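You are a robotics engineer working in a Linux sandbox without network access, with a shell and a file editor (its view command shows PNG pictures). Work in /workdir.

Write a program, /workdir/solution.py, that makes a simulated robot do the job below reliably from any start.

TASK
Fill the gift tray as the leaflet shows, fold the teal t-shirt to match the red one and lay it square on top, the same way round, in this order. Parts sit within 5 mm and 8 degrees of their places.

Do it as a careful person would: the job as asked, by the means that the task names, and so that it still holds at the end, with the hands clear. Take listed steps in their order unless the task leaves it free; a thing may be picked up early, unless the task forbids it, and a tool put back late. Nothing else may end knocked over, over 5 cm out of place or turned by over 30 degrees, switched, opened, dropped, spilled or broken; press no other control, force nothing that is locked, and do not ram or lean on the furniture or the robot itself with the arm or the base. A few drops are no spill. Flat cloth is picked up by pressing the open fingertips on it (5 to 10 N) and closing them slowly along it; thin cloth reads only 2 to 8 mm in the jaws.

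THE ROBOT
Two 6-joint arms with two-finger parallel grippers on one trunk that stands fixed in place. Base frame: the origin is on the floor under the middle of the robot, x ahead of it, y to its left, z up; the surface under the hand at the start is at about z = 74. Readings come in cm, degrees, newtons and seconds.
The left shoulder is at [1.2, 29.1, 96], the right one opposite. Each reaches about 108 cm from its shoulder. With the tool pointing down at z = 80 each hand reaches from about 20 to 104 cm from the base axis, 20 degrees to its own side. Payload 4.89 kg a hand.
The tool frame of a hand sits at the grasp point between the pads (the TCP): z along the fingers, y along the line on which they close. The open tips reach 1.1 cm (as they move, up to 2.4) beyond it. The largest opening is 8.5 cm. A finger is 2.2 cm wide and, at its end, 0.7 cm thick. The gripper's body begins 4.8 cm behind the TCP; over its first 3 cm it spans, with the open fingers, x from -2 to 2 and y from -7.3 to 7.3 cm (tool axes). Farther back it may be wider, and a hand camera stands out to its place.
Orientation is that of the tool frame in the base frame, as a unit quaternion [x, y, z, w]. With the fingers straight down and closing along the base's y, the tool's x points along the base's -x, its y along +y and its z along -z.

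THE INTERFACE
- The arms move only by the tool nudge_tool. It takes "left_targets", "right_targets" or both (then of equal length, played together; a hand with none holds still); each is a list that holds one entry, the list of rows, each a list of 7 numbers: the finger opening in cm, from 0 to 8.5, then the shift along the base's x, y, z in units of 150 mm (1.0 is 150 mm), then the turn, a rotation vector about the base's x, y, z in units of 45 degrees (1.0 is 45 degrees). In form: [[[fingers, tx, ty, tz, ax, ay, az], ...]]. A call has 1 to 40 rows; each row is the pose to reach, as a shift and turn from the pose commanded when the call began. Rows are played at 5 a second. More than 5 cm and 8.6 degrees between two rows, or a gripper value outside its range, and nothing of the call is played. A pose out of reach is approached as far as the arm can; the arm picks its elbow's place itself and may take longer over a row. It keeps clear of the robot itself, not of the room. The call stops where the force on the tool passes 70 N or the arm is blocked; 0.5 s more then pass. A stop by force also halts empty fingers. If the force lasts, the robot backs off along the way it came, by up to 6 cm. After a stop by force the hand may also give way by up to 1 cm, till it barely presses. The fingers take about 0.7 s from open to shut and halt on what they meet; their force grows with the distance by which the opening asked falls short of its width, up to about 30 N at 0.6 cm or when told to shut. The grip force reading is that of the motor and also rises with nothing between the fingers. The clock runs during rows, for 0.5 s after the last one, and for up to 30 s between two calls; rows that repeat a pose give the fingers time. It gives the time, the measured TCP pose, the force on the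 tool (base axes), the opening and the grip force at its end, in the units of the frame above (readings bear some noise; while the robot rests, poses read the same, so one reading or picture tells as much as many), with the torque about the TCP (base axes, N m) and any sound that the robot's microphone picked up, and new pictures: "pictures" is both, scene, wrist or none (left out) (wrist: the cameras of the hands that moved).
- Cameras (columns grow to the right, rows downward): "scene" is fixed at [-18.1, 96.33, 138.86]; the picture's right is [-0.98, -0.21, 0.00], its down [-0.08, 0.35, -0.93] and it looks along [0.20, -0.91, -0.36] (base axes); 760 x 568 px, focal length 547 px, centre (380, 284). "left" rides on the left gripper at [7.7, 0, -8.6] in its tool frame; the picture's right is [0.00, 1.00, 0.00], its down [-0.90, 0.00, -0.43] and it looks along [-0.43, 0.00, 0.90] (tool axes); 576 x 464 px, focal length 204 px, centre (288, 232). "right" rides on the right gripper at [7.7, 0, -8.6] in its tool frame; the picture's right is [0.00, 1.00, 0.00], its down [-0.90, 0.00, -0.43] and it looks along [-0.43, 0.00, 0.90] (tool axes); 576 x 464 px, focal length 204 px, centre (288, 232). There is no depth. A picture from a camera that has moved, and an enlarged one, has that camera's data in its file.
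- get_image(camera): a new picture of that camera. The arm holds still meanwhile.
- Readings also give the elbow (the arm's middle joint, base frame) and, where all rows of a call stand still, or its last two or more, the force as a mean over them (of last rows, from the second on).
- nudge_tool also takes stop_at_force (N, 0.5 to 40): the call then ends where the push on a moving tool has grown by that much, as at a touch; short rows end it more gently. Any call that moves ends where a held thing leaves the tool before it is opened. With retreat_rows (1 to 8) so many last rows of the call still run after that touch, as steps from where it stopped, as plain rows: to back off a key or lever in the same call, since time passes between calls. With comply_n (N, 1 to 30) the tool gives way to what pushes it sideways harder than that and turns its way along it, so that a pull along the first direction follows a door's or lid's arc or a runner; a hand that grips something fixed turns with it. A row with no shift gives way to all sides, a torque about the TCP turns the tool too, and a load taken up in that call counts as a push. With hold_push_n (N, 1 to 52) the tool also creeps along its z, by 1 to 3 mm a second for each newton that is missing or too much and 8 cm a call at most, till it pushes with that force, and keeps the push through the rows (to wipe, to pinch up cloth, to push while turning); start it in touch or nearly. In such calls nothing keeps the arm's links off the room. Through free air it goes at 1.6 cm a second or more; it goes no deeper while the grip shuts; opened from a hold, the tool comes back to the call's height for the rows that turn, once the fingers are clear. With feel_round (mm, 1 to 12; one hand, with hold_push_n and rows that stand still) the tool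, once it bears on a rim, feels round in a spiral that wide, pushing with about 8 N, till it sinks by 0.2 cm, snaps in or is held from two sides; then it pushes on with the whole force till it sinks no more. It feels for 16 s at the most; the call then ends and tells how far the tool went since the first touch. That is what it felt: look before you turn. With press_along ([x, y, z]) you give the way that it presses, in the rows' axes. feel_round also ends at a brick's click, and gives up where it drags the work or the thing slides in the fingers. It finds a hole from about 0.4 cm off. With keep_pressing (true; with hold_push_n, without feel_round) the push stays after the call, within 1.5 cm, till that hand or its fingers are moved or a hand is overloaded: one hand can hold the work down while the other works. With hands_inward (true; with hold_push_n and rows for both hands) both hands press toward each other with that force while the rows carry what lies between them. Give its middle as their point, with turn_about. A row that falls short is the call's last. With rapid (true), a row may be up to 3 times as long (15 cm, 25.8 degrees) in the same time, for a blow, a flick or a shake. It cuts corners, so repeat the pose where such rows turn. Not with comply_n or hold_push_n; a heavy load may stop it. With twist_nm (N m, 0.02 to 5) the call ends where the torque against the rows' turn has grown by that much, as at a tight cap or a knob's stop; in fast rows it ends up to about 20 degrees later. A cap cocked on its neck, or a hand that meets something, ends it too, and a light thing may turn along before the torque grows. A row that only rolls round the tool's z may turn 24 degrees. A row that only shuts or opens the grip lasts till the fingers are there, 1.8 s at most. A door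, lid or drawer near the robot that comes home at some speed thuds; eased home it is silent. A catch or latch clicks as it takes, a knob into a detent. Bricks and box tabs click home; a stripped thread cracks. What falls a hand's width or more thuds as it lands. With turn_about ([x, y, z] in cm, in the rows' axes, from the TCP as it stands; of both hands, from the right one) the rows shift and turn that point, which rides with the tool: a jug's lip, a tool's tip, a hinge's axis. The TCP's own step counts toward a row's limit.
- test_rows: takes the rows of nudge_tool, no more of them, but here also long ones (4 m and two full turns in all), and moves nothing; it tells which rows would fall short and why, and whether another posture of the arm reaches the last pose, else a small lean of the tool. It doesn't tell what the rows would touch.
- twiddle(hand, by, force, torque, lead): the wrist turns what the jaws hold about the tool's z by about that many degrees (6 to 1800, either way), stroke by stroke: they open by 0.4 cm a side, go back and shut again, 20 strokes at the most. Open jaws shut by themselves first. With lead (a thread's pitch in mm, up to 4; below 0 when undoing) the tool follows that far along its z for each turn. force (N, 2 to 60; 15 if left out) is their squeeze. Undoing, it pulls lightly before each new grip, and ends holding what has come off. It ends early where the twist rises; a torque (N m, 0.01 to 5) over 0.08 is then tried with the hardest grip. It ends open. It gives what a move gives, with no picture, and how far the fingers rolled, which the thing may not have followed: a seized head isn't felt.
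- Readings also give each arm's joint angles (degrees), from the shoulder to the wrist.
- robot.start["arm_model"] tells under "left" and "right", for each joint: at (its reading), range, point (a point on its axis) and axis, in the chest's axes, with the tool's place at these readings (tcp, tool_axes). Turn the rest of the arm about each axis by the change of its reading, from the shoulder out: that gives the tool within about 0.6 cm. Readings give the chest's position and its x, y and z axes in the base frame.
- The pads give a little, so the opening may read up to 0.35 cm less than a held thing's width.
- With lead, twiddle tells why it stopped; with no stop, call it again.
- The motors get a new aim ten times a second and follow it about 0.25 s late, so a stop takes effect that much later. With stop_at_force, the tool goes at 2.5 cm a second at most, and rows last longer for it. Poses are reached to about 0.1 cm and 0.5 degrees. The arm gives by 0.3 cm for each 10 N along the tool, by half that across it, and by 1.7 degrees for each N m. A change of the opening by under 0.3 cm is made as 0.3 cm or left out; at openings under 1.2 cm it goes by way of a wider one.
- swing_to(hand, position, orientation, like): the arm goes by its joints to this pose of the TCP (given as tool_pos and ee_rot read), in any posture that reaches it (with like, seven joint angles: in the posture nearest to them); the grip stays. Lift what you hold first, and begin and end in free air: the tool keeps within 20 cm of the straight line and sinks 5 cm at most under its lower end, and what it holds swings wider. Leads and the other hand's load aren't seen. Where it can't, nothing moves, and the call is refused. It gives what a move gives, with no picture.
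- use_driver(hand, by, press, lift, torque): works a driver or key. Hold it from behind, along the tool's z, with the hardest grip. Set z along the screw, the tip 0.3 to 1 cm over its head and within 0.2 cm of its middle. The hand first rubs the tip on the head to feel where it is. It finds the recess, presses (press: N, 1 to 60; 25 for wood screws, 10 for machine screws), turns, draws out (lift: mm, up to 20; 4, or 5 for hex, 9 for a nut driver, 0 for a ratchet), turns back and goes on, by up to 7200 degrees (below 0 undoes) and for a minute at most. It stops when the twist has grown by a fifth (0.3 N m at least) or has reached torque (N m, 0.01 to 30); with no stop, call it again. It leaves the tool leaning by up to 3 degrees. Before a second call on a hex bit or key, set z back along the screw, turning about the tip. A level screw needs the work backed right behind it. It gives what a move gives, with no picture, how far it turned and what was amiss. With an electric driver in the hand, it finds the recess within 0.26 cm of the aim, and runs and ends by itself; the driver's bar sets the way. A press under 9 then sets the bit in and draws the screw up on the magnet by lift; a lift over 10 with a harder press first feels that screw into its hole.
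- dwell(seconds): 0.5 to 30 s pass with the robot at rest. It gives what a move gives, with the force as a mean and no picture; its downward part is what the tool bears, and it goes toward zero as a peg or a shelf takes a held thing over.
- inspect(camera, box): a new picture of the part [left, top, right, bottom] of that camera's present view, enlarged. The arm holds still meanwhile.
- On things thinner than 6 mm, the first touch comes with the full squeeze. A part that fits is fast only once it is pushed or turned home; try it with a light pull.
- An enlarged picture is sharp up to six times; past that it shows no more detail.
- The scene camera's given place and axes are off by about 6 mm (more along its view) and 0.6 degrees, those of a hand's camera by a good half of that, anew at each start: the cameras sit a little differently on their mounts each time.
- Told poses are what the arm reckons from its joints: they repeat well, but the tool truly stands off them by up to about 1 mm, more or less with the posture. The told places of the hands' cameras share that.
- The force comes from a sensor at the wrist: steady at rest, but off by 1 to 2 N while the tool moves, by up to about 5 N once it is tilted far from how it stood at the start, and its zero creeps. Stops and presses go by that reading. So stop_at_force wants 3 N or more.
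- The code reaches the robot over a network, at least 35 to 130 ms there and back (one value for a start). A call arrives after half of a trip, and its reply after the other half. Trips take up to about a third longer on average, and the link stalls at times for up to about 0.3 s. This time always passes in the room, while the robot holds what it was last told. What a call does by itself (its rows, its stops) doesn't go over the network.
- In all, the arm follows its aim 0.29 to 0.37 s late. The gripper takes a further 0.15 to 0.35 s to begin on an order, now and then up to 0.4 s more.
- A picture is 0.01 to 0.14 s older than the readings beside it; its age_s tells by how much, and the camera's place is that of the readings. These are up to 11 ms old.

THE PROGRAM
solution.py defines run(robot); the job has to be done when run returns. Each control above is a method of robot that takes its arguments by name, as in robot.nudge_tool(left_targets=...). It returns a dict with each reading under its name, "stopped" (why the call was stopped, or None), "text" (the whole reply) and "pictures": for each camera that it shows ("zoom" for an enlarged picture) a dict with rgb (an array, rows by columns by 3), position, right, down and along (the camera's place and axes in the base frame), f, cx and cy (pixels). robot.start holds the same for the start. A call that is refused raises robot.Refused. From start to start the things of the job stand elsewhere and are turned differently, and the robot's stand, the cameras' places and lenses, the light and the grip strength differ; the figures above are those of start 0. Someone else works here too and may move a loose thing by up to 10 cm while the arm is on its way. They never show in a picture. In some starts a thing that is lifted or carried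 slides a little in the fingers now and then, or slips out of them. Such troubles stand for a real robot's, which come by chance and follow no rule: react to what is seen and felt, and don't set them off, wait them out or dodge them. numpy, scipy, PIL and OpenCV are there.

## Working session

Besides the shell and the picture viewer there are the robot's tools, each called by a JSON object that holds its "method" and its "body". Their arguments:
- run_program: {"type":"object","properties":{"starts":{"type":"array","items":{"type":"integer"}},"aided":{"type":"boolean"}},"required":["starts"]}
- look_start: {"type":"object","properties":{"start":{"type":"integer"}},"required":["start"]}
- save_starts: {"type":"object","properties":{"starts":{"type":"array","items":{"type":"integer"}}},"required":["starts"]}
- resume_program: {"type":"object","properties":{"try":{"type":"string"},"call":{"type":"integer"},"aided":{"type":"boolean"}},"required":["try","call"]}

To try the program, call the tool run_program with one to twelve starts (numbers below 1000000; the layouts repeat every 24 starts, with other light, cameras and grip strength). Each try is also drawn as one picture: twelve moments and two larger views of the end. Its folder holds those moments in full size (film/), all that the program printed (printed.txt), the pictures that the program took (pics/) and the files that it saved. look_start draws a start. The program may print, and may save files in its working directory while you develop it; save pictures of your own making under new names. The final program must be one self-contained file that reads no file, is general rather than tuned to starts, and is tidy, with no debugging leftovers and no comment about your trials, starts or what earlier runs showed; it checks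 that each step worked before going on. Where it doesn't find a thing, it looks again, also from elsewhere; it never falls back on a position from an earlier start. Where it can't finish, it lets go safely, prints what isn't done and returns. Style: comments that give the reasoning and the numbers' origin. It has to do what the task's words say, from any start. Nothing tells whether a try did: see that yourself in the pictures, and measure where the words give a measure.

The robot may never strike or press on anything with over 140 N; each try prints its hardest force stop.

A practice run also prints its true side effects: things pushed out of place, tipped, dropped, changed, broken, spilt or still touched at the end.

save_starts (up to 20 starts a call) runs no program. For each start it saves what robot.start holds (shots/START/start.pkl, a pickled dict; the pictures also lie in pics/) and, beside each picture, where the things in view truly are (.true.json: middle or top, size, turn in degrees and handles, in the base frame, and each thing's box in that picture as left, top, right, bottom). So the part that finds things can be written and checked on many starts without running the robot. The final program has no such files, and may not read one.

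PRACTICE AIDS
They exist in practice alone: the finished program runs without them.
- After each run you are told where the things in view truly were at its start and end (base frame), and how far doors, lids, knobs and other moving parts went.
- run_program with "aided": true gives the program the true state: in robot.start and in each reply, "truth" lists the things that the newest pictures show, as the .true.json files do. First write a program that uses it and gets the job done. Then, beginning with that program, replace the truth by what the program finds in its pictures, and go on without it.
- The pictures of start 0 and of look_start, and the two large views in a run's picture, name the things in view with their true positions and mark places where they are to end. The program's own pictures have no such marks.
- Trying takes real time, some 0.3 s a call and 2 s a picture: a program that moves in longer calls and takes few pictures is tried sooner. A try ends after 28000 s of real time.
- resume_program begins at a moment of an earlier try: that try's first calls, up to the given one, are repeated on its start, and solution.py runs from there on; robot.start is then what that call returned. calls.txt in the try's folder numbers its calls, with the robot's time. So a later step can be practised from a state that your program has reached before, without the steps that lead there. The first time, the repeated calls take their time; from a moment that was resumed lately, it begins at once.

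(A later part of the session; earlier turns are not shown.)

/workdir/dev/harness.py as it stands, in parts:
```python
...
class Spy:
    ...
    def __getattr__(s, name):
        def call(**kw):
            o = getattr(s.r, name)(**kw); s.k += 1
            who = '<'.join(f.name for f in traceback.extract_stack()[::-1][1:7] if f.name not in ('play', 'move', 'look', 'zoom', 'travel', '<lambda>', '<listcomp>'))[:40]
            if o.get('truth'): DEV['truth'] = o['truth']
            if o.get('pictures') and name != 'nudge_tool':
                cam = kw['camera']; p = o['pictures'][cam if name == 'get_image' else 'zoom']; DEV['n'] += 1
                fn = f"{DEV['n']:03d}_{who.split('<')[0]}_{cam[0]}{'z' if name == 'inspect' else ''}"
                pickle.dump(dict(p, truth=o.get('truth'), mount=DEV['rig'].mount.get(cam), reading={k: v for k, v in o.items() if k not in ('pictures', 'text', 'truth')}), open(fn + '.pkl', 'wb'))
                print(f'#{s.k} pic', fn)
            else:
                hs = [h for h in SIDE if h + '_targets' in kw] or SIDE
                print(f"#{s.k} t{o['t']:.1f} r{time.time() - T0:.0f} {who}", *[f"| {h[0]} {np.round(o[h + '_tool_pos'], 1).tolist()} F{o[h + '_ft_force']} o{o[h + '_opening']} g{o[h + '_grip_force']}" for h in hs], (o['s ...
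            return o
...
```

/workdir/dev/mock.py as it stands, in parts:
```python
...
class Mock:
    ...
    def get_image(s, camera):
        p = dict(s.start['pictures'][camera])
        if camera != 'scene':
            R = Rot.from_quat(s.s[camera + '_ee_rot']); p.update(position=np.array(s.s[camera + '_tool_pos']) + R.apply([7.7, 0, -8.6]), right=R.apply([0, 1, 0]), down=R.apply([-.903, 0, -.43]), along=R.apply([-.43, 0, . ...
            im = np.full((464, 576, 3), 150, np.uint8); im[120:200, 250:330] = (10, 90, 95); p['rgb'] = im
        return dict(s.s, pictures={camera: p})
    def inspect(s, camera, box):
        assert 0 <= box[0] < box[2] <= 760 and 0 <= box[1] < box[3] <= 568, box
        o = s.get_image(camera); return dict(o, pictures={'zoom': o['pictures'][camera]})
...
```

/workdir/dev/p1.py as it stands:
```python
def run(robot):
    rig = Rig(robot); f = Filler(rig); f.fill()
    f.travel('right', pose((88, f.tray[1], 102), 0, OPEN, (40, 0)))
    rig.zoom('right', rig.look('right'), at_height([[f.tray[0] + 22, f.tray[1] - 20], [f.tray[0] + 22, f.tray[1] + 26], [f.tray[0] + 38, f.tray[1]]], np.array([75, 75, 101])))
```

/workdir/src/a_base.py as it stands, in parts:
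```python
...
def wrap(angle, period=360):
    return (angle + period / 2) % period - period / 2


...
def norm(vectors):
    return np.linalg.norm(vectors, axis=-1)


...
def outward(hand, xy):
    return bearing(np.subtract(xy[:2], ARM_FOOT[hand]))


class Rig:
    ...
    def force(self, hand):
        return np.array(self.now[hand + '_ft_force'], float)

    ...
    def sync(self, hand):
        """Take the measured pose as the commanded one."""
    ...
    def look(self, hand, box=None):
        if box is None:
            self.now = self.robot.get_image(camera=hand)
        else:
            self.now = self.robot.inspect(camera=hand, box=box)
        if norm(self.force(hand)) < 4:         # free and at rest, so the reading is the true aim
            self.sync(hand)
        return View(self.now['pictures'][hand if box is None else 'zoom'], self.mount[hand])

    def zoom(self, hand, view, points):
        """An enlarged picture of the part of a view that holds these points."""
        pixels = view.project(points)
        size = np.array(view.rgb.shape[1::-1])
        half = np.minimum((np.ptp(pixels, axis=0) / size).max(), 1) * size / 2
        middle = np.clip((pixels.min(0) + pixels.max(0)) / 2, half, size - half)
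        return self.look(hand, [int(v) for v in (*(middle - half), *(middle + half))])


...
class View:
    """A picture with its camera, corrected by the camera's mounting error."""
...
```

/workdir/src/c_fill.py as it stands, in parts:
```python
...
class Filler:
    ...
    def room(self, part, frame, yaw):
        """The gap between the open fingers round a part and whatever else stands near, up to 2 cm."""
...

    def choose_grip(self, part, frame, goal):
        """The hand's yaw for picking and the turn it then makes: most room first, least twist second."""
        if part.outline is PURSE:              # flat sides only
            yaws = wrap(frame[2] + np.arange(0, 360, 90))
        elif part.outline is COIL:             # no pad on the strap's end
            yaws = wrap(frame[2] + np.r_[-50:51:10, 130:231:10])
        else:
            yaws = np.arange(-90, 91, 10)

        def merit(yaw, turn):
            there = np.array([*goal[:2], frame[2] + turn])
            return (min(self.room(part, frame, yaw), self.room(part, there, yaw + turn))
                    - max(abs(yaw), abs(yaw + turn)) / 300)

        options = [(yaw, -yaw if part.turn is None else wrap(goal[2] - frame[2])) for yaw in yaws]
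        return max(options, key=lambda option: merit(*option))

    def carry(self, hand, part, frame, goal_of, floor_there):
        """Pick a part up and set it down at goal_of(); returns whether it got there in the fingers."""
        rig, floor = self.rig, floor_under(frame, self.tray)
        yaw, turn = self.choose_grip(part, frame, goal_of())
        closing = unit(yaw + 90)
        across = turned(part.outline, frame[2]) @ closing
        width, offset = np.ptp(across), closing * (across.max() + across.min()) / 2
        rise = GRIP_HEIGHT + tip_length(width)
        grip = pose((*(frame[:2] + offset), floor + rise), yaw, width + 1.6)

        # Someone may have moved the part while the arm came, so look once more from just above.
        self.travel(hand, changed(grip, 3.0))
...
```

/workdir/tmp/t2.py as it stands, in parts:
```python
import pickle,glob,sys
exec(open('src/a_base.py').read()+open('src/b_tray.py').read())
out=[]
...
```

{"method": "run_program", "body": {"starts": [0,1,5,9,12,20]}}

```text
start 0: the program ran to its end; ended at 5 s after 3 calls; force stops 0; side effects: none; picture: runs/012_start0/film.png
truly, at the start (base frame, cm): gift bracelet middle [82.8, -37.7, 74.9], turned 4.0 degrees; coiled leather strap middle [73.6, -28.7, 75.1], turned -12.0 degrees; gift bracelet middle [65.6, -22.0, 74.9], turned 4.0 degrees; coin purse middle [66.9, -12.6, 74.9], turned 79.0 degrees; coin purse middle [66.8, 1.8, 74.9], turned -89.0 degrees; teal t-shirt middle [90.9, -16.9, 77.0], its own corners (two of the hem, then the upper outer ends) [[87.3, -17.2, 74.1], [85.7, -11.6, 74.2], [85.6, -15.7, 76.3], [94.0, -15.4, 74.1]], the middle of its top edge [91.3, -9.7, 74.3], 21% lying open; card gift tray middle [83.5, -58.0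, 76.2], turned -90.0 degrees
truly, at the end (base frame, cm): gift bracelet middle [82.8, -37.7, 74.9], turned 4.0 degrees; coiled leather strap middle [73.6, -28.7, 75.1], turned -12.0 degrees; gift bracelet middle [65.6, -22.0, 74.9], turned 4.0 degrees; coin purse middle [66.9, -12.6, 74.9], turned 79.0 degrees; coin purse middle [66.8, 1.8, 74.9], turned -89.0 degrees; teal t-shirt middle [90.9, -16.9, 77.0], its own corners (two of the hem, then the upper outer ends) [[87.3, -17.2, 74.1], [85.7, -11.6, 74.2], [85.6, -15.7, 76.3], [94.0, -15.4, 74.1]], the middle of its top edge [91.3, -9.7, 74.3], 21% lying open; card gift tray middle [83.5, -58.0, 76.2], turned -90.0 degrees; folded red t-shirt middle [89.0, -57.9, 75.4], turned -90.0 degrees; leaflet middle [114.9, -57.0, 87.3], turned -90.0 degrees
EXC          ~~~~~~~~~~^^^^^^
  File "solution.py", line 105, in force
    return np.array(self.now[hand + '_ft_force'], float)
                    ~~~~~~~~^^^^^^^^^^^^^^^^^^^^
KeyError: 'right_ft_force'

start 1: the program ran to its end; ended at 6 s after 3 calls; force stops 0; side effects: none; picture: runs/012_start1/film.png
truly, at the start (base frame, cm): gift bracelet middle [90.6, -32.5, 74.9], turned 25.0 degrees; coiled leather strap middle [81.7, -31.5, 75.1], turned 172.0 degrees; gift bracelet middle [72.8, -23.9, 74.9], turned -114.0 degrees; coin purse middle [73.2, -34.5, 74.9], turned -83.0 degrees; coin purse middle [78.4, -7.9, 74.9], turned 19.0 degrees; teal t-shirt middle [99.2, -12.5, 77.0], its own corners (two of the hem, then the upper outer ends) [[95.6, -11.9, 74.1], [95.6, -6.1, 74.2], [94.3, -10.0, 76.3], [102.6, -12.0, 74.1]], the middle of its top edge [101.5, -5.7, 74.3], 21% lying open
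truly, at the end (base frame, cm): gift bracelet middle [90.6, -32.5, 74.9], turned 25.0 degrees; coiled leather strap middle [81.7, -31.5, 75.1], turned 172.0 degrees; gift bracelet middle [72.8, -23.9, 74.9], turned -114.0 degrees; coin purse middle [73.2, -34.5, 74.9], turned -83.0 degrees; coin purse middle [78.4, -7.9, 74.9], turned 19.0 degrees; teal t-shirt middle [99.2, -12.5, 77.0], its own corners (two of the hem, then the upper outer ends) [[95.6, -11.9, 74.1], [95.6, -6.1, 74.2], [94.3, -10.0, 76.3], [102.6, -12.0, 74.1]], the middle of its top edge [101.5, -5.7, 74.3], 21% lying open; card gift tray middle [88.5, -53.0, 76.2], turned -90.0 degrees; folded red t-shirt middle [94.0, -52.9, 75.4], turned -90.0 degrees
EXC          ~~~~~~~~~~^^^^^^
  File "solution.py", line 105, in force
    return np.array(self.now[hand + '_ft_force'], float)
                    ~~~~~~~~^^^^^^^^^^^^^^^^^^^^
KeyError: 'right_ft_force'

start 5: the program ran to its end; ended at 5 s after 3 calls; force stops 0; side effects: none; picture: runs/012_start5/film.png
truly, at the start (base frame, cm): gift bracelet middle [77.7, -19.6, 74.9], turned -133.0 degrees; coiled leather strap middle [74.3, -30.7, 75.1], turned -94.0 degrees; gift bracelet middle [69.3, -11.1, 74.9], turned -177.0 degrees; coin purse middle [82.0, -8.3, 74.9], turned 85.0 degrees; coin purse middle [83.7, 6.0, 74.9], turned -141.0 degrees; teal t-shirt middle [100.8, -17.3, 77.0], its own corners (two of the hem, then the upper outer ends) [[97.3, -16.3, 74.1], [98.0, -10.4, 74.2], [96.3, -14.2, 76.3], [104.2, -17.1, 74.1]], the middle of its top edge [103.9, -10.8, 74.3], 21% lying open; card gift tray middle [88.5, -53.0, 76.2], turned -90.0 degrees
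truly, at the end (base frame, cm): gift bracelet middle [77.7, -19.6, 74.9], turned -133.0 degrees; coiled leather strap middle [74.3, -30.7, 75.1], turned -94.0 degrees; gift bracelet middle [69.3, -11.1, 74.9], turned -177.0 degrees; coin purse middle [82.0, -8.3, 74.9], turned 85.0 degrees; coin purse middle [83.7, 6.0, 74.9], turned -141.0 degrees; teal t-shirt middle [100.8, -17.3, 77.0], its own corners (two of the hem, then the upper outer ends) [[97.3, -16.3, 74.1], [98.0, -10.4, 74.2], [96.3, -14.2, 76.3], [104.2, -17.1, 74.1]], the middle of its top edge [103.9, -10.8, 74.3], 21% lying open; card gift tray middle [88.5, -53.0, 76.2], turned -90.0 degrees; folded red t-shirt middle [94.0, -52.9, 75.4], turned -90.0 degrees
EXC          ~~~~~~~~~~^^^^^^
  File "solution.py", line 105, in force
    return np.array(self.now[hand + '_ft_force'], float)
                    ~~~~~~~~^^^^^^^^^^^^^^^^^^^^
KeyError: 'right_ft_force'

start 9: the program ran to its end; ended at 5 s after 3 calls; force stops 0; side effects: none; picture: runs/012_start9/film.png
truly, at the start (base frame, cm): gift bracelet middle [70.7, -19.4, 74.9], turned -133.0 degrees; coiled leather strap middle [65.7, -33.0, 75.1], turned -120.0 degrees; gift bracelet middle [75.2, -3.7, 74.9], turned -166.0 degrees; coin purse middle [74.2, -38.8, 74.9], turned -38.0 degrees; coin purse middle [90.3, -38.9, 74.9], turned -128.0 degrees; teal t-shirt middle [90.4, -22.4, 77.0], its own corners (two of the hem, then the upper outer ends) [[86.8, -21.4, 74.1], [87.5, -15.6, 74.2], [85.8, -19.4, 76.3], [93.8, -22.2, 74.1]], the middle of its top edge [93.4, -15.8, 74.3], 21% lying open; card gift tray middle [83.5, -58.0, 76.2], turned -90.0 degrees; folded red t-shirt middle [89.0, -57.9, 75.4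], turned -90.0 degrees
truly, at the end (base frame, cm): gift bracelet middle [70.7, -19.4, 74.9], turned -133.0 degrees; coiled leather strap middle [65.7, -33.0, 75.1], turned -120.0 degrees; gift bracelet middle [75.2, -3.7, 74.9], turned -166.0 degrees; coin purse middle [74.2, -38.8, 74.9], turned -38.0 degrees; coin purse middle [90.3, -38.9, 74.9], turned -128.0 degrees; teal t-shirt middle [90.4, -22.4, 77.0], its own corners (two of the hem, then the upper outer ends) [[86.8, -21.4, 74.1], [87.5, -15.6, 74.2], [85.8, -19.4, 76.3], [93.8, -22.2, 74.1]], the middle of its top edge [93.4, -15.8, 74.3], 21% lying open; card gift tray middle [83.5, -58.0, 76.2], turned -90.0 degrees; folded red t-shirt middle [89.0, -57.9, 75.4], turned -90.0 degrees; leaflet middle [114.9, -57.0, 87.3], turned -90.0 degrees
EXC          ~~~~~~~~~~^^^^^^
  File "solution.py", line 105, in force
    return np.array(self.now[hand + '_ft_force'], float)
                    ~~~~~~~~^^^^^^^^^^^^^^^^^^^^
KeyError: 'right_ft_force'

start 12: the program ran to its end; ended at 5 s after 3 calls; force stops 0; side effects: none; picture: runs/012_start12/film.png
truly, at the start (base frame, cm): gift bracelet middle [68.3, -41.3, 74.9], turned -66.0 degrees; coiled leather strap middle [81.7, -42.2, 75.1], turned -167.0 degrees; gift bracelet middle [66.1, -25.2, 74.9], turned -131.0 degrees; coin purse middle [74.3, -28.8, 74.9], turned -99.0 degrees; coin purse middle [73.2, -14.1, 74.9], turned 152.0 degrees; teal t-shirt middle [95.1, -25.4, 77.0], its own corners (two of the hem, then the upper outer ends) [[91.5, -25.1, 74.1], [90.8, -19.3, 74.2], [90.0, -23.4, 76.3], [98.4, -24.5, 74.1]], the middle of its top edge [96.7, -18.3, 74.3], 21% lying open
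truly, at the end (base frame, cm): gift bracelet middle [68.3, -41.3, 74.9], turned -66.0 degrees; coiled leather strap middle [81.7, -42.2, 75.1], turned -167.0 degrees; gift bracelet middle [66.1, -25.2, 74.9], turned -131.0 degrees; coin purse middle [74.3, -28.8, 74.9], turned -99.0 degrees; coin purse middle [73.2, -14.1, 74.9], turned 152.0 degrees; teal t-shirt middle [95.1, -25.4, 77.0], its own corners (two of the hem, then the upper outer ends) [[91.5, -25.1, 74.1], [90.8, -19.3, 74.2], [90.0, -23.4, 76.3], [98.4, -24.5, 74.1]], the middle of its top edge [96.7, -18.3, 74.3], 21% lying open; card gift tray middle [83.5, -63.0, 76.2], turned -90.0 degrees; folded red t-shirt middle [89.0, -62.9, 75.4], turned -90.0 degrees; leaflet middle [114.9, -62.0, 87.3], turned -90.0 degrees
EXC          ~~~~~~~~~~^^^^^^
  File "solution.py", line 105, in force
    return np.array(self.now[hand + '_ft_force'], float)
                    ~~~~~~~~^^^^^^^^^^^^^^^^^^^^
KeyError: 'right_ft_force'

start 20: the program ran to its end; ended at 5 s after 3 calls; force stops 0; side effects: none; picture: runs/012_start20/film.png
truly, at the start (base frame, cm): gift bracelet middle [73.3, -43.4, 74.9], turned -70.0 degrees; coiled leather strap middle [86.8, -41.5, 75.1], turned 116.0 degrees; gift bracelet middle [81.0, -32.6, 74.9], turned -73.0 degrees; coin purse middle [75.0, -17.1, 74.9], turned -71.0 degrees; coin purse middle [83.9, -2.4, 74.9], turned 76.0 degrees; teal t-shirt middle [95.1, -27.9, 77.0], its own corners (two of the hem, then the upper outer ends) [[91.7, -26.5, 74.1], [93.0, -20.8, 74.2], [90.9, -24.4, 76.3], [98.5, -28.1, 74.1]], the middle of its top edge [98.8, -21.7, 74.3], 21% lying open
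truly, at the end (base frame, cm): gift bracelet middle [73.3, -43.4, 74.9], turned -70.0 degrees; coiled leather strap middle [86.8, -41.5, 75.1], turned 116.0 degrees; gift bracelet middle [81.0, -32.6, 74.9], turned -73.0 degrees; coin purse middle [75.0, -17.1, 74.9], turned -71.0 degrees; coin purse middle [83.9, -2.4, 74.9], turned 76.0 degrees; teal t-shirt middle [95.1, -27.9, 77.0], its own corners (two of the hem, then the upper outer ends) [[91.7, -26.5, 74.1], [93.0, -20.8, 74.2], [90.9, -24.4, 76.3], [98.5, -28.1, 74.1]], the middle of its top edge [98.8, -21.7, 74.3], 21% lying open; card gift tray middle [88.5, -63.0, 76.2], turned -90.0 degrees; folded red t-shirt middle [94.0, -62.9, 75.4], turned -90.0 degrees
EXC          ~~~~~~~~~~^^^^^^
  File "solution.py", line 105, in force
    return np.array(self.now[hand + '_ft_force'], float)
                    ~~~~~~~~^^^^^^^^^^^^^^^^^^^^
KeyError: 'right_ft_force'
```

```bash
cd /workdir; python3 - <<'E'
s=open('src/a_base.py').read()
old=s[s.index("        if box is None:\n            self.now = self.robot.get_image"):s.index("    def zoom(")]
s=s.replace(old,"""        if norm(self.force(hand)) < 4:         # free and at rest, so the reading is the true aim
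            self.sync(hand)
        if box is None:
            return View(self.robot.get_image(camera=hand)['pictures'][hand], self.mount[hand])
        return View(self.robot.inspect(camera=hand, box=box)['pictures']['zoom'], self.mount[hand])

""")
open('src/a_base.py','w').write(s)
s=open('src/c_fill.py').read()
s=s.replace("def choose_grip(self, part, frame, goal):","def choose_grip(self, hand, part, frame, goal):").replace("self.choose_grip(part, frame, goal_of())","self.choose_grip(hand, part, frame, goal_of())")
s=s.replace("""            return (min(self.room(part, frame, yaw), self.room(part, there, yaw + turn))
                    - max(abs(yaw), abs(yaw + turn)) / 300)

        options = [(yaw, -yaw if part.turn is None else wrap(goal[2] - frame[2])) for yaw in yaws]
""","""            twist = max(abs(yaw - outward(hand, frame)), abs(yaw + turn - outward(hand, goal)))
            # The wrist turns by 175 degrees either way from about 12 degrees off the outward direction.
            return min(self.room(part, frame, yaw), self.room(part, there, yaw + turn)) - twist / 300 - 9 * (twist > 158)

        turn = wrap(goal[2] - frame[2])
        options = [(yaw, -yaw if part.turn is None else t) for yaw in yaws for t in (turn, turn - 360 * np.sign(turn))]
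""")
open('src/c_fill.py','w').write(s)
s=open('dev/harness.py').read()
s=s.replace("reading={k: v for k, v in o.items() if k not in ('pictures', 'text', 'truth')}","reading={k: v for k, v in DEV['rig'].now.items() if k not in ('pictures', 'text', 'truth')}")
open('dev/harness.py','w').write(s)
E
cat src/a_base.py src/b_tray.py src/c_fill.py dev/p1.py dev/harness.py > solution.py; python3 -c "import solution"; rm -rf runs/012_* runs/009_* runs/003*; df -h . | tail -1
```

```text
/dev/vda        252G  2.2G   79G   3% /
```

{"method": "run_program", "body": {"starts": [5]}}

```text
start 5: the program ran to its end; ended at 182 s after 127 calls; force stops 0; side effects: none; picture: runs/013_start5/film.png
truly, at the start (base frame, cm): gift bracelet middle [77.7, -19.6, 74.9], turned -133.0 degrees; coiled leather strap middle [74.3, -30.7, 75.1], turned -94.0 degrees; gift bracelet middle [69.3, -11.1, 74.9], turned -177.0 degrees; coin purse middle [82.0, -8.3, 74.9], turned 85.0 degrees; coin purse middle [83.7, 6.0, 74.9], turned -141.0 degrees; teal t-shirt middle [100.8, -17.3, 77.0], its own corners (two of the hem, then the upper outer ends) [[97.3, -16.3, 74.1], [98.0, -10.4, 74.2], [96.3, -14.2, 76.3], [104.2, -17.1, 74.1]], the middle of its top edge [103.9, -10.8, 74.3], 21% lying open; card gift tray middle [88.5, -53.0, 76.2], turned -90.0 degrees
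truly, at the end (base frame, cm): gift bracelet middle [77.4, -44.3, 78.5], turned -153.0 degrees; coiled leather strap middle [77.5, -52.8, 78.7], turned -89.0 degrees; gift bracelet middle [77.4, -61.5, 78.5], turned 164.0 degrees; coin purse middle [72.1, -48.3, 78.8], turned -90.0 degrees; coin purse middle [72.0, -57.6, 78.5], turned -90.0 degrees; teal t-shirt middle [100.8, -17.3, 77.0], its own corners (two of the hem, then the upper outer ends) [[97.3, -16.3, 74.1], [98.0, -10.4, 74.2], [96.3, -14.2, 76.3], [104.2, -17.1, 74.1]], the middle of its top edge [103.9, -10.8, 74.3], 21% lying open; folded red t-shirt middle [94.0, -52.9, 75.4], turned -90.0 degrees; card gift tray middle [88.5, -53.0, 76.2], turned -90.0 degrees; leaflet middle [119.9, -52.0, 87.3], turned -90.0 degrees; ribbon reel middle [94.0, -79.0, 75.2], turned -90.0 degrees; ribbon reel middle [101.2, -79.0, 75.2], turned -90.0 degrees; ribbon reel middle [108.4, -79.0, 75.2], turned -90.0 degrees; ribbon reel middle [97.0, -85.6, 75.2], turned -90.0 degrees
```

```bash
cd /workdir; cut -c1-190 runs/013_start5/log.txt | grep -v " pic " | tail -120
```

```text
#1 t2.0 r3 fill<run<run<<module> | l [66.0, 36.0, 106.0] F[0.1, 0.0, -0.2] o8.51 g0.1 
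#2 t4.6 r5 find_tray<calibrate<fill | r [80.0, -47.9, 108.0] F[-0.5, 0.4, 0.1] o8.51 g0.1 
     find_pile -> [ 87.5  -52.75   0.  ]
#4 t6.7 r11 insert_view<refit_tray<find_tray | r [81.7, -52.8, 98.1] F[-0.2, 0.4, 0.4] o8.51 g0.1 
     fit_insert -> (array([ 88.49, -53.05,   0.4 ]), array([0., 0., 0., 0., 0., 0.]), np.float64(0.7419354838709677))
#7 t8.8 r17 insert_view<calibrate<fill | r [82.7, -53.1, 100.0] F[-0.2, 0.2, -1.0] o8.51 g0.0 
#10 t12.7 r25 insert_view<calibrate<fill | r [75.0, -45.4, 92.0] F[0.8, -0.6, 0.2] o8.51 g0.0 
#13 t16.5 r35 insert_view<calibrate<fill | r [82.7, -53.2, 88.0] F[0.3, 0.7, 0.3] o8.51 g0.0 
#16 t20.3 r43 insert_view<calibrate<fill | r [75.0, -60.8, 92.0] F[0.6, 0.6, -0.4] o8.51 g0.0 
     fit_insert -> (array([ 88.56, -52.96,   0.34]), array([-0.02,  0.18, -0.21,  0.03,  0.2 ,  0.07]), np.float64(0.8629032258064516))
#19 t24.3 r52 survey<fill<run | r [81.9, -22.0, 108.0] F[-0.4, 0.2, -0.3] o8.51 g0.1 
     find_table_edge -> 64.79999999999995
     spot_parts -> {'purple bracelet': array([ 69.19, -11.11]), 'red purse': array([83.6 ,  5.94]), 'leather strap': array([ 74.43, -31.13]), 'green purse': array([81.92, -8.38])}
     spot_parts -> {'purple bracelet': array([ 69.2 , -11.07]), 'red purse': array([83.61,  5.96]), 'leather strap': array([ 74.52, -31.02]), 'green purse': array([81.94, -8.38]), 'yellow br
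#22 t27.4 r60 measure<fit<fill | r [77.0, -11.1, 87.0] F[0.2, 0.6, 0.5] o8.51 g0.1 
     fit_part purple bracelet -> [   69.36   -11.15 -2109.59]
#25 t29.9 r66 carry<fit<fill | r [69.3, -11.2, 80.2] F[-0.2, 0.0, 1.0] o6.92 g0.1 
     fit_part purple bracelet -> [   69.51   -10.97 -2110.11]
#27 t32.5 r69 carry<fit<fill<run | r [69.4, -11.2, 77.1] F[0.3, 0.0, 0.5] o6.92 g0.2 
#28 t34.8 r73 carry<fit<fill<run | r [69.4, -11.2, 77.1] F[0.5, 0.2, 0.2] o5.14 g20.2 
#29 t39.1 r80 carry<fit<fill<run | r [77.5, -61.6, 83.9] F[-0.8, 0.8, 0.1] o5.14 g20.2 
     fit_insert -> (array([ 88.54, -52.8 ,   0.41]), array([-0.02,  0.18, -0.21,  0.03,  0.2 ,  0.07]), np.float64(0.8225806451612904))
#31 t40.7 r85 carry<fit<fill<run | r [77.4, -61.6, 82.2] F[0.0, 0.7, 0.2] o5.14 g20.1 
#32 t42.9 r89 carry<fit<fill<run | r [77.4, -61.5, 80.8] F[-0.2, 0.2, -0.6] o5.14 g20.7 
#33 t44.7 r91 carry<fit<fill<run | r [77.4, -61.5, 80.8] F[-0.2, 0.0, -0.5] o6.29 g0.0 
#34 t46.7 r96 measure<look_in_pocket<fit | r [85.1, -61.5, 90.6] F[-0.6, 0.1, -0.4] o8.51 g0.0 
     fit_part purple bracelet -> [ 77.38 -61.49 194.68]
     fit_insert -> (array([ 88.47, -52.92,   0.22]), array([-0.02,  0.18, -0.21,  0.03,  0.2 ,  0.07]), np.float64(0.8709677419354839))
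#37 t49.8 r103 measure<fit<fill | r [82.2, -31.1, 87.0] F[0.3, -0.2, 0.2] o8.51 g0.1 
     fit_part leather strap -> [ 74.38 -30.82  85.18]
#40 t52.7 r110 carry<fit<fill | r [74.5, -30.9, 80.2] F[0.3, -0.1, -0.6] o6.44 g0.1 
     fit_part leather strap -> [ 74.6  -30.49  84.08]
#42 t55.1 r115 carry<fit<fill<run | r [74.5, -30.9, 77.2] F[0.5, -0.3, -0.2] o6.44 g0.1 
#43 t57.4 r120 carry<fit<fill<run | r [74.4, -30.9, 77.2] F[0.7, 0.0, -0.3] o4.85 g25.6 
#44 t60.1 r127 carry<fit<fill<run | r [77.4, -53.1, 84.0] F[0.3, 0.7, -0.3] o4.85 g25.0 
     fit_insert -> (array([ 88.56, -52.91,   0.28]), array([-0.02,  0.18, -0.21,  0.03,  0.2 ,  0.07]), np.float64(0.6612903225806451))
#46 t61.7 r132 carry<fit<fill<run | r [77.5, -53.0, 82.2] F[0.7, 0.2, 0.2] o4.85 g25.1 
#47 t63.9 r137 carry<fit<fill<run | r [77.5, -53.0, 81.0] F[0.5, 0.4, -0.2] o4.85 g24.9 
#48 t65.7 r140 carry<fit<fill<run | r [77.5, -53.0, 81.0] F[0.5, 0.3, 0.2] o5.88 g0.0 
#49 t68.3 r146 measure<look_in_pocket<fit | r [85.1, -53.0, 90.6] F[0.1, 0.3, -0.7] o8.47 g0.1 
     fit_part leather strap -> [ 77.49 -52.9   91.12]
     fit_insert -> (array([ 88.53, -52.98,   0.29]), array([-0.02,  0.18, -0.21,  0.03,  0.2 ,  0.07]), np.float64(0.9193548387096774))
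#52 t71.6 r153 measure<fit<fill | r [85.6, -19.6, 87.0] F[0.1, 0.6, -0.5] o8.47 g0.1 
     fit_part yellow bracelet -> [   77.83   -19.68 -2400.17]
#55 t74.1 r157 carry<fit<fill | r [77.8, -19.7, 80.1] F[-0.2, 0.3, -0.2] o6.88 g0.1 
     fit_part yellow bracelet -> [   77.93   -19.48 -2395.08]
#57 t76.5 r161 carry<fit<fill<run | r [77.8, -19.7, 77.2] F[0.0, 0.1, 1.0] o6.88 g0.1 
#58 t78.7 r165 carry<fit<fill<run | r [77.8, -19.7, 77.2] F[0.1, 0.1, 1.2] o5.33 g25.6 
#59 t81.7 r170 carry<fit<fill<run | r [77.3, -44.4, 84.0] F[-0.3, 0.0, 0.2] o5.33 g25.5 
     fit_insert -> (array([ 88.68, -52.97,   0.45]), array([-0.02,  0.18, -0.21,  0.03,  0.2 ,  0.07]), np.float64(0.6451612903225806))
#61 t83.3 r173 carry<fit<fill<run | r [77.4, -44.4, 82.1] F[0.0, -0.1, 0.0] o5.33 g25.3 
#62 t85.5 r182 carry<fit<fill<run | r [77.5, -44.4, 80.8] F[0.6, 0.1, 2.0] o5.33 g25.2 
#63 t87.3 r185 carry<fit<fill<run | r [77.5, -44.4, 80.7] F[0.7, 0.4, 0.3] o6.33 g0.0 
#64 t89.3 r189 measure<look_in_pocket<fit | r [85.1, -44.4, 90.5] F[-0.5, 0.2, -0.2] o8.51 g0.2 
     fit_part yellow bracelet -> [ 77.51 -44.35   0.27]
     fit_insert -> (array([ 88.63, -53.12,   0.16]), array([-0.02,  0.18, -0.21,  0.03,  0.2 ,  0.07]), np.float64(0.7741935483870968))
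#67 t92.2 r194 hand_over<fit<fill | r [66.0, -36.0, 106.0] F[0.3, 0.3, 0.2] o8.51 g0.1 
#68 t95.4 r201 measure<hand_over<fit | l [87.0, 7.8, 87.0] F[-0.2, -0.1, -0.1] o8.51 g0.1 
     fit_part red purse -> [ 84.03   6.1  128.71]
#71 t98.7 r206 carry<hand_over<fit | l [84.1, 6.1, 80.2] F[0.0, 0.0, 0.3] o7.25 g0.2 
     fit_part red purse -> [ 83.77   6.06 127.9 ]
#73 t101.2 r212 carry<hand_over<fit<fill | l [84.0, 6.1, 77.1] F[0.1, -0.3, 0.3] o7.25 g0.0 
#74 t103.5 r216 carry<hand_over<fit<fill | l [84.0, 6.1, 77.1] F[-0.1, -0.1, 0.4] o5.62 g25.5 
#75 t105.7 r222 carry<hand_over<fit<fill | l [71.8, 10.0, 83.9] F[0.1, 0.0, -0.6] o5.62 g25.2 
#76 t107.5 r226 carry<hand_over<fit<fill | l [71.8, 10.0, 78.5] F[0.1, -0.2, 0.0] o5.62 g25.4 
#77 t109.7 r230 carry<hand_over<fit<fill | l [71.8, 10.0, 77.1] F[-0.5, 0.2, 0.2] o5.62 g25.4 
#78 t111.4 r232 carry<hand_over<fit<fill | l [71.8, 10.0, 77.1] F[-0.3, 0.2, 0.3] o6.59 g0.0 
#79 t114.6 r236 hand_over<fit<fill | l [66.0, 36.0, 106.0] F[0.3, -0.1, -0.4] o8.51 g0.1 
#80 t117.0 r238 survey<fit<fill | r [82.0, -22.0, 108.0] F[-0.5, 0.1, -0.3] o8.51 g0.0 
     spot_parts -> {'purple bracelet': array([ 77.68, -61.25]), 'leather strap': array([ 77.6 , -52.78]), 'red purse': array([71.68,  9.86]), 'green purse': array([81.8 , -8.37]), 'yellow br
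     spot_parts -> {'leather strap': array([ 78.25, -51.9 ]), 'red purse': array([72.09,  8.94]), 'green purse': array([81.98, -8.38]), 'yellow bracelet': array([ 77.6 , -44.08])}
#83 t120.8 r244 measure<fit<fill | r [78.5, 8.0, 87.0] F[-0.2, 0.3, 0.0] o8.51 g0.1 
     fit_part red purse -> [ 71.87   9.96 128.23]
#86 t124.1 r250 carry<fit<fill | r [71.9, 9.9, 80.1] F[-0.3, 0.0, 0.3] o7.22 g0.1 
     fit_part red purse -> [ 72.02  10.03 128.6 ]
#88 t126.7 r257 carry<fit<fill<run | r [71.9, 10.0, 77.2] F[0.2, 0.4, 0.5] o7.22 g0.0 
#89 t129.1 r260 carry<fit<fill<run | r [71.8, 10.0, 77.2] F[0.2, 0.1, 0.7] o5.59 g25.5 
#90 t135.4 r276 carry<fit<fill<run | r [72.1, -57.8, 83.9] F[-0.3, 0.0, -0.2] o5.07 g18.0 
     fit_insert -> (array([ 88.63, -52.69,   0.8 ]), array([-0.02,  0.18, -0.21,  0.03,  0.2 ,  0.07]), np.float64(0.3225806451612903))
#92 t137.0 r281 carry<fit<fill<run | r [72.0, -57.6, 82.1] F[-0.7, -0.3, -0.2] o5.07 g18.0 
#93 t138.3 r286 carry<fit<fill<run | r [72.0, -57.6, 81.8] F[0.2, 0.1, -0.4] o5.07 g17.9 stopped in row 3 (right hand): the force on the tool changed by as much as was asked; the 
#94 t140.1 r289 carry<fit<fill<run | r [72.0, -57.6, 81.8] F[0.5, 0.4, -0.6] o6.62 g0.1 
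#95 t142.1 r293 measure<look_in_pocket<fit | r [79.8, -57.6, 90.6] F[-0.3, 0.0, 0.2] o8.51 g0.0 
     fit_part red purse -> [ 72.05 -57.6  179.66]
     fit_insert -> (array([ 88.6 , -52.9 ,   0.39]), array([-0.02,  0.18, -0.21,  0.03,  0.2 ,  0.07]), np.float64(0.7258064516129032))
#98 t146.1 r302 measure<fit<fill | r [87.6, -9.2, 87.0] F[0.2, -0.2, 0.2] o8.51 g0.1 
     fit_part green purse -> [ 82.03  -8.38 355.97]
#101 t152.4 r312 carry<fit<fill | r [82.1, -8.4, 80.0] F[0.7, -0.1, 0.5] o7.22 g0.2 
     fit_part green purse -> [ 82.02  -8.55 356.28]
#103 t154.7 r315 carry<fit<fill<run | r [82.1, -8.4, 77.2] F[-0.5, 0.9, 0.5] o7.22 g0.0 
#104 t157.2 r319 carry<fit<fill<run | r [82.1, -8.4, 77.2] F[0.0, 0.4, 1.1] o5.59 g25.0 
#105 t163.0 r327 carry<fit<fill<run | r [72.0, -48.4, 84.0] F[0.1, 0.0, 0.2] o5.59 g25.2 
     fit_insert -> (array([ 88.77, -52.93,   0.28]), array([-0.02,  0.18, -0.21,  0.03,  0.2 ,  0.07]), np.float64(0.3064516129032258))
#107 t164.6 r333 carry<fit<fill<run | r [72.1, -48.4, 82.0] F[-0.6, 0.5, 0.5] o5.59 g25.7 
#108 t166.3 r338 carry<fit<fill<run | r [72.2, -48.4, 81.4] F[-0.2, 0.2, 0.7] o5.59 g26.0 stopped in row 6 (right hand): the force on the tool changed by as much as was asked; the 
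#109 t168.1 r341 carry<fit<fill<run | r [72.2, -48.4, 81.4] F[-0.2, 0.2, -0.1] o6.59 g0.1 
#110 t170.1 r344 measure<look_in_pocket<fit | r [79.9, -48.4, 90.6] F[-0.3, 0.6, 0.7] o8.51 g0.0 
     fit_part green purse -> [ 72.15 -48.31 180.94]
     fit_insert -> (array([ 88.73, -53.04,   0.13]), array([-0.02,  0.18, -0.21,  0.03,  0.2 ,  0.07]), np.float64(0.5161290322580645))
#113 t172.6 r350 measure<look_in_pocket<fill | r [85.3, -61.7, 90.6] F[0.0, 0.3, 0.0] o8.47 g0.0 
     fit_part purple bracelet -> [   77.39   -61.52 -2469.07]
     fit_insert -> (array([ 88.49, -52.97,   0.06]), array([-0.02,  0.18, -0.21,  0.03,  0.2 ,  0.07]), np.float64(0.5806451612903226))
#116 t174.7 r356 measure<look_in_pocket<fill | r [85.1, -53.0, 90.6] F[-0.8, 0.3, 0.7] o8.47 g0.1 
     fit_part leather strap -> [ 77.5  -52.89  91.3 ]
     fit_insert -> (array([ 88.59, -53.01,   0.07]), array([-0.02,  0.18, -0.21,  0.03,  0.2 ,  0.07]), np.float64(0.6612903225806451))
#119 t176.9 r362 measure<look_in_pocket<fill | r [85.1, -44.4, 90.6] F[-0.2, 0.5, -0.1] o8.47 g0.0 
     fit_part yellow bracelet -> [ 77.51 -44.36   1.56]
     fit_insert -> (array([ 88.66, -53.11,   0.1 ]), array([-0.02,  0.18, -0.21,  0.03,  0.2 ,  0.07]), np.float64(0.4838709677419355))
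#122 t179.4 r367 measure<look_in_pocket<fill | r [79.8, -57.8, 90.6] F[-0.1, 0.6, 0.0] o8.47 g0.1 
     fit_part red purse -> [ 72.03 -57.62 180.32]
     fit_insert -> (array([ 88.63, -52.91,   0.22]), array([-0.02,  0.18, -0.21,  0.03,  0.2 ,  0.07]), np.float64(0.5967741935483871))
#125 t182.1 r373 run<run<<module> | r [88.0, -52.9, 102.0] F[-0.5, 0.3, 0.6] o8.47 g0.1 
real 376.13223791122437
```

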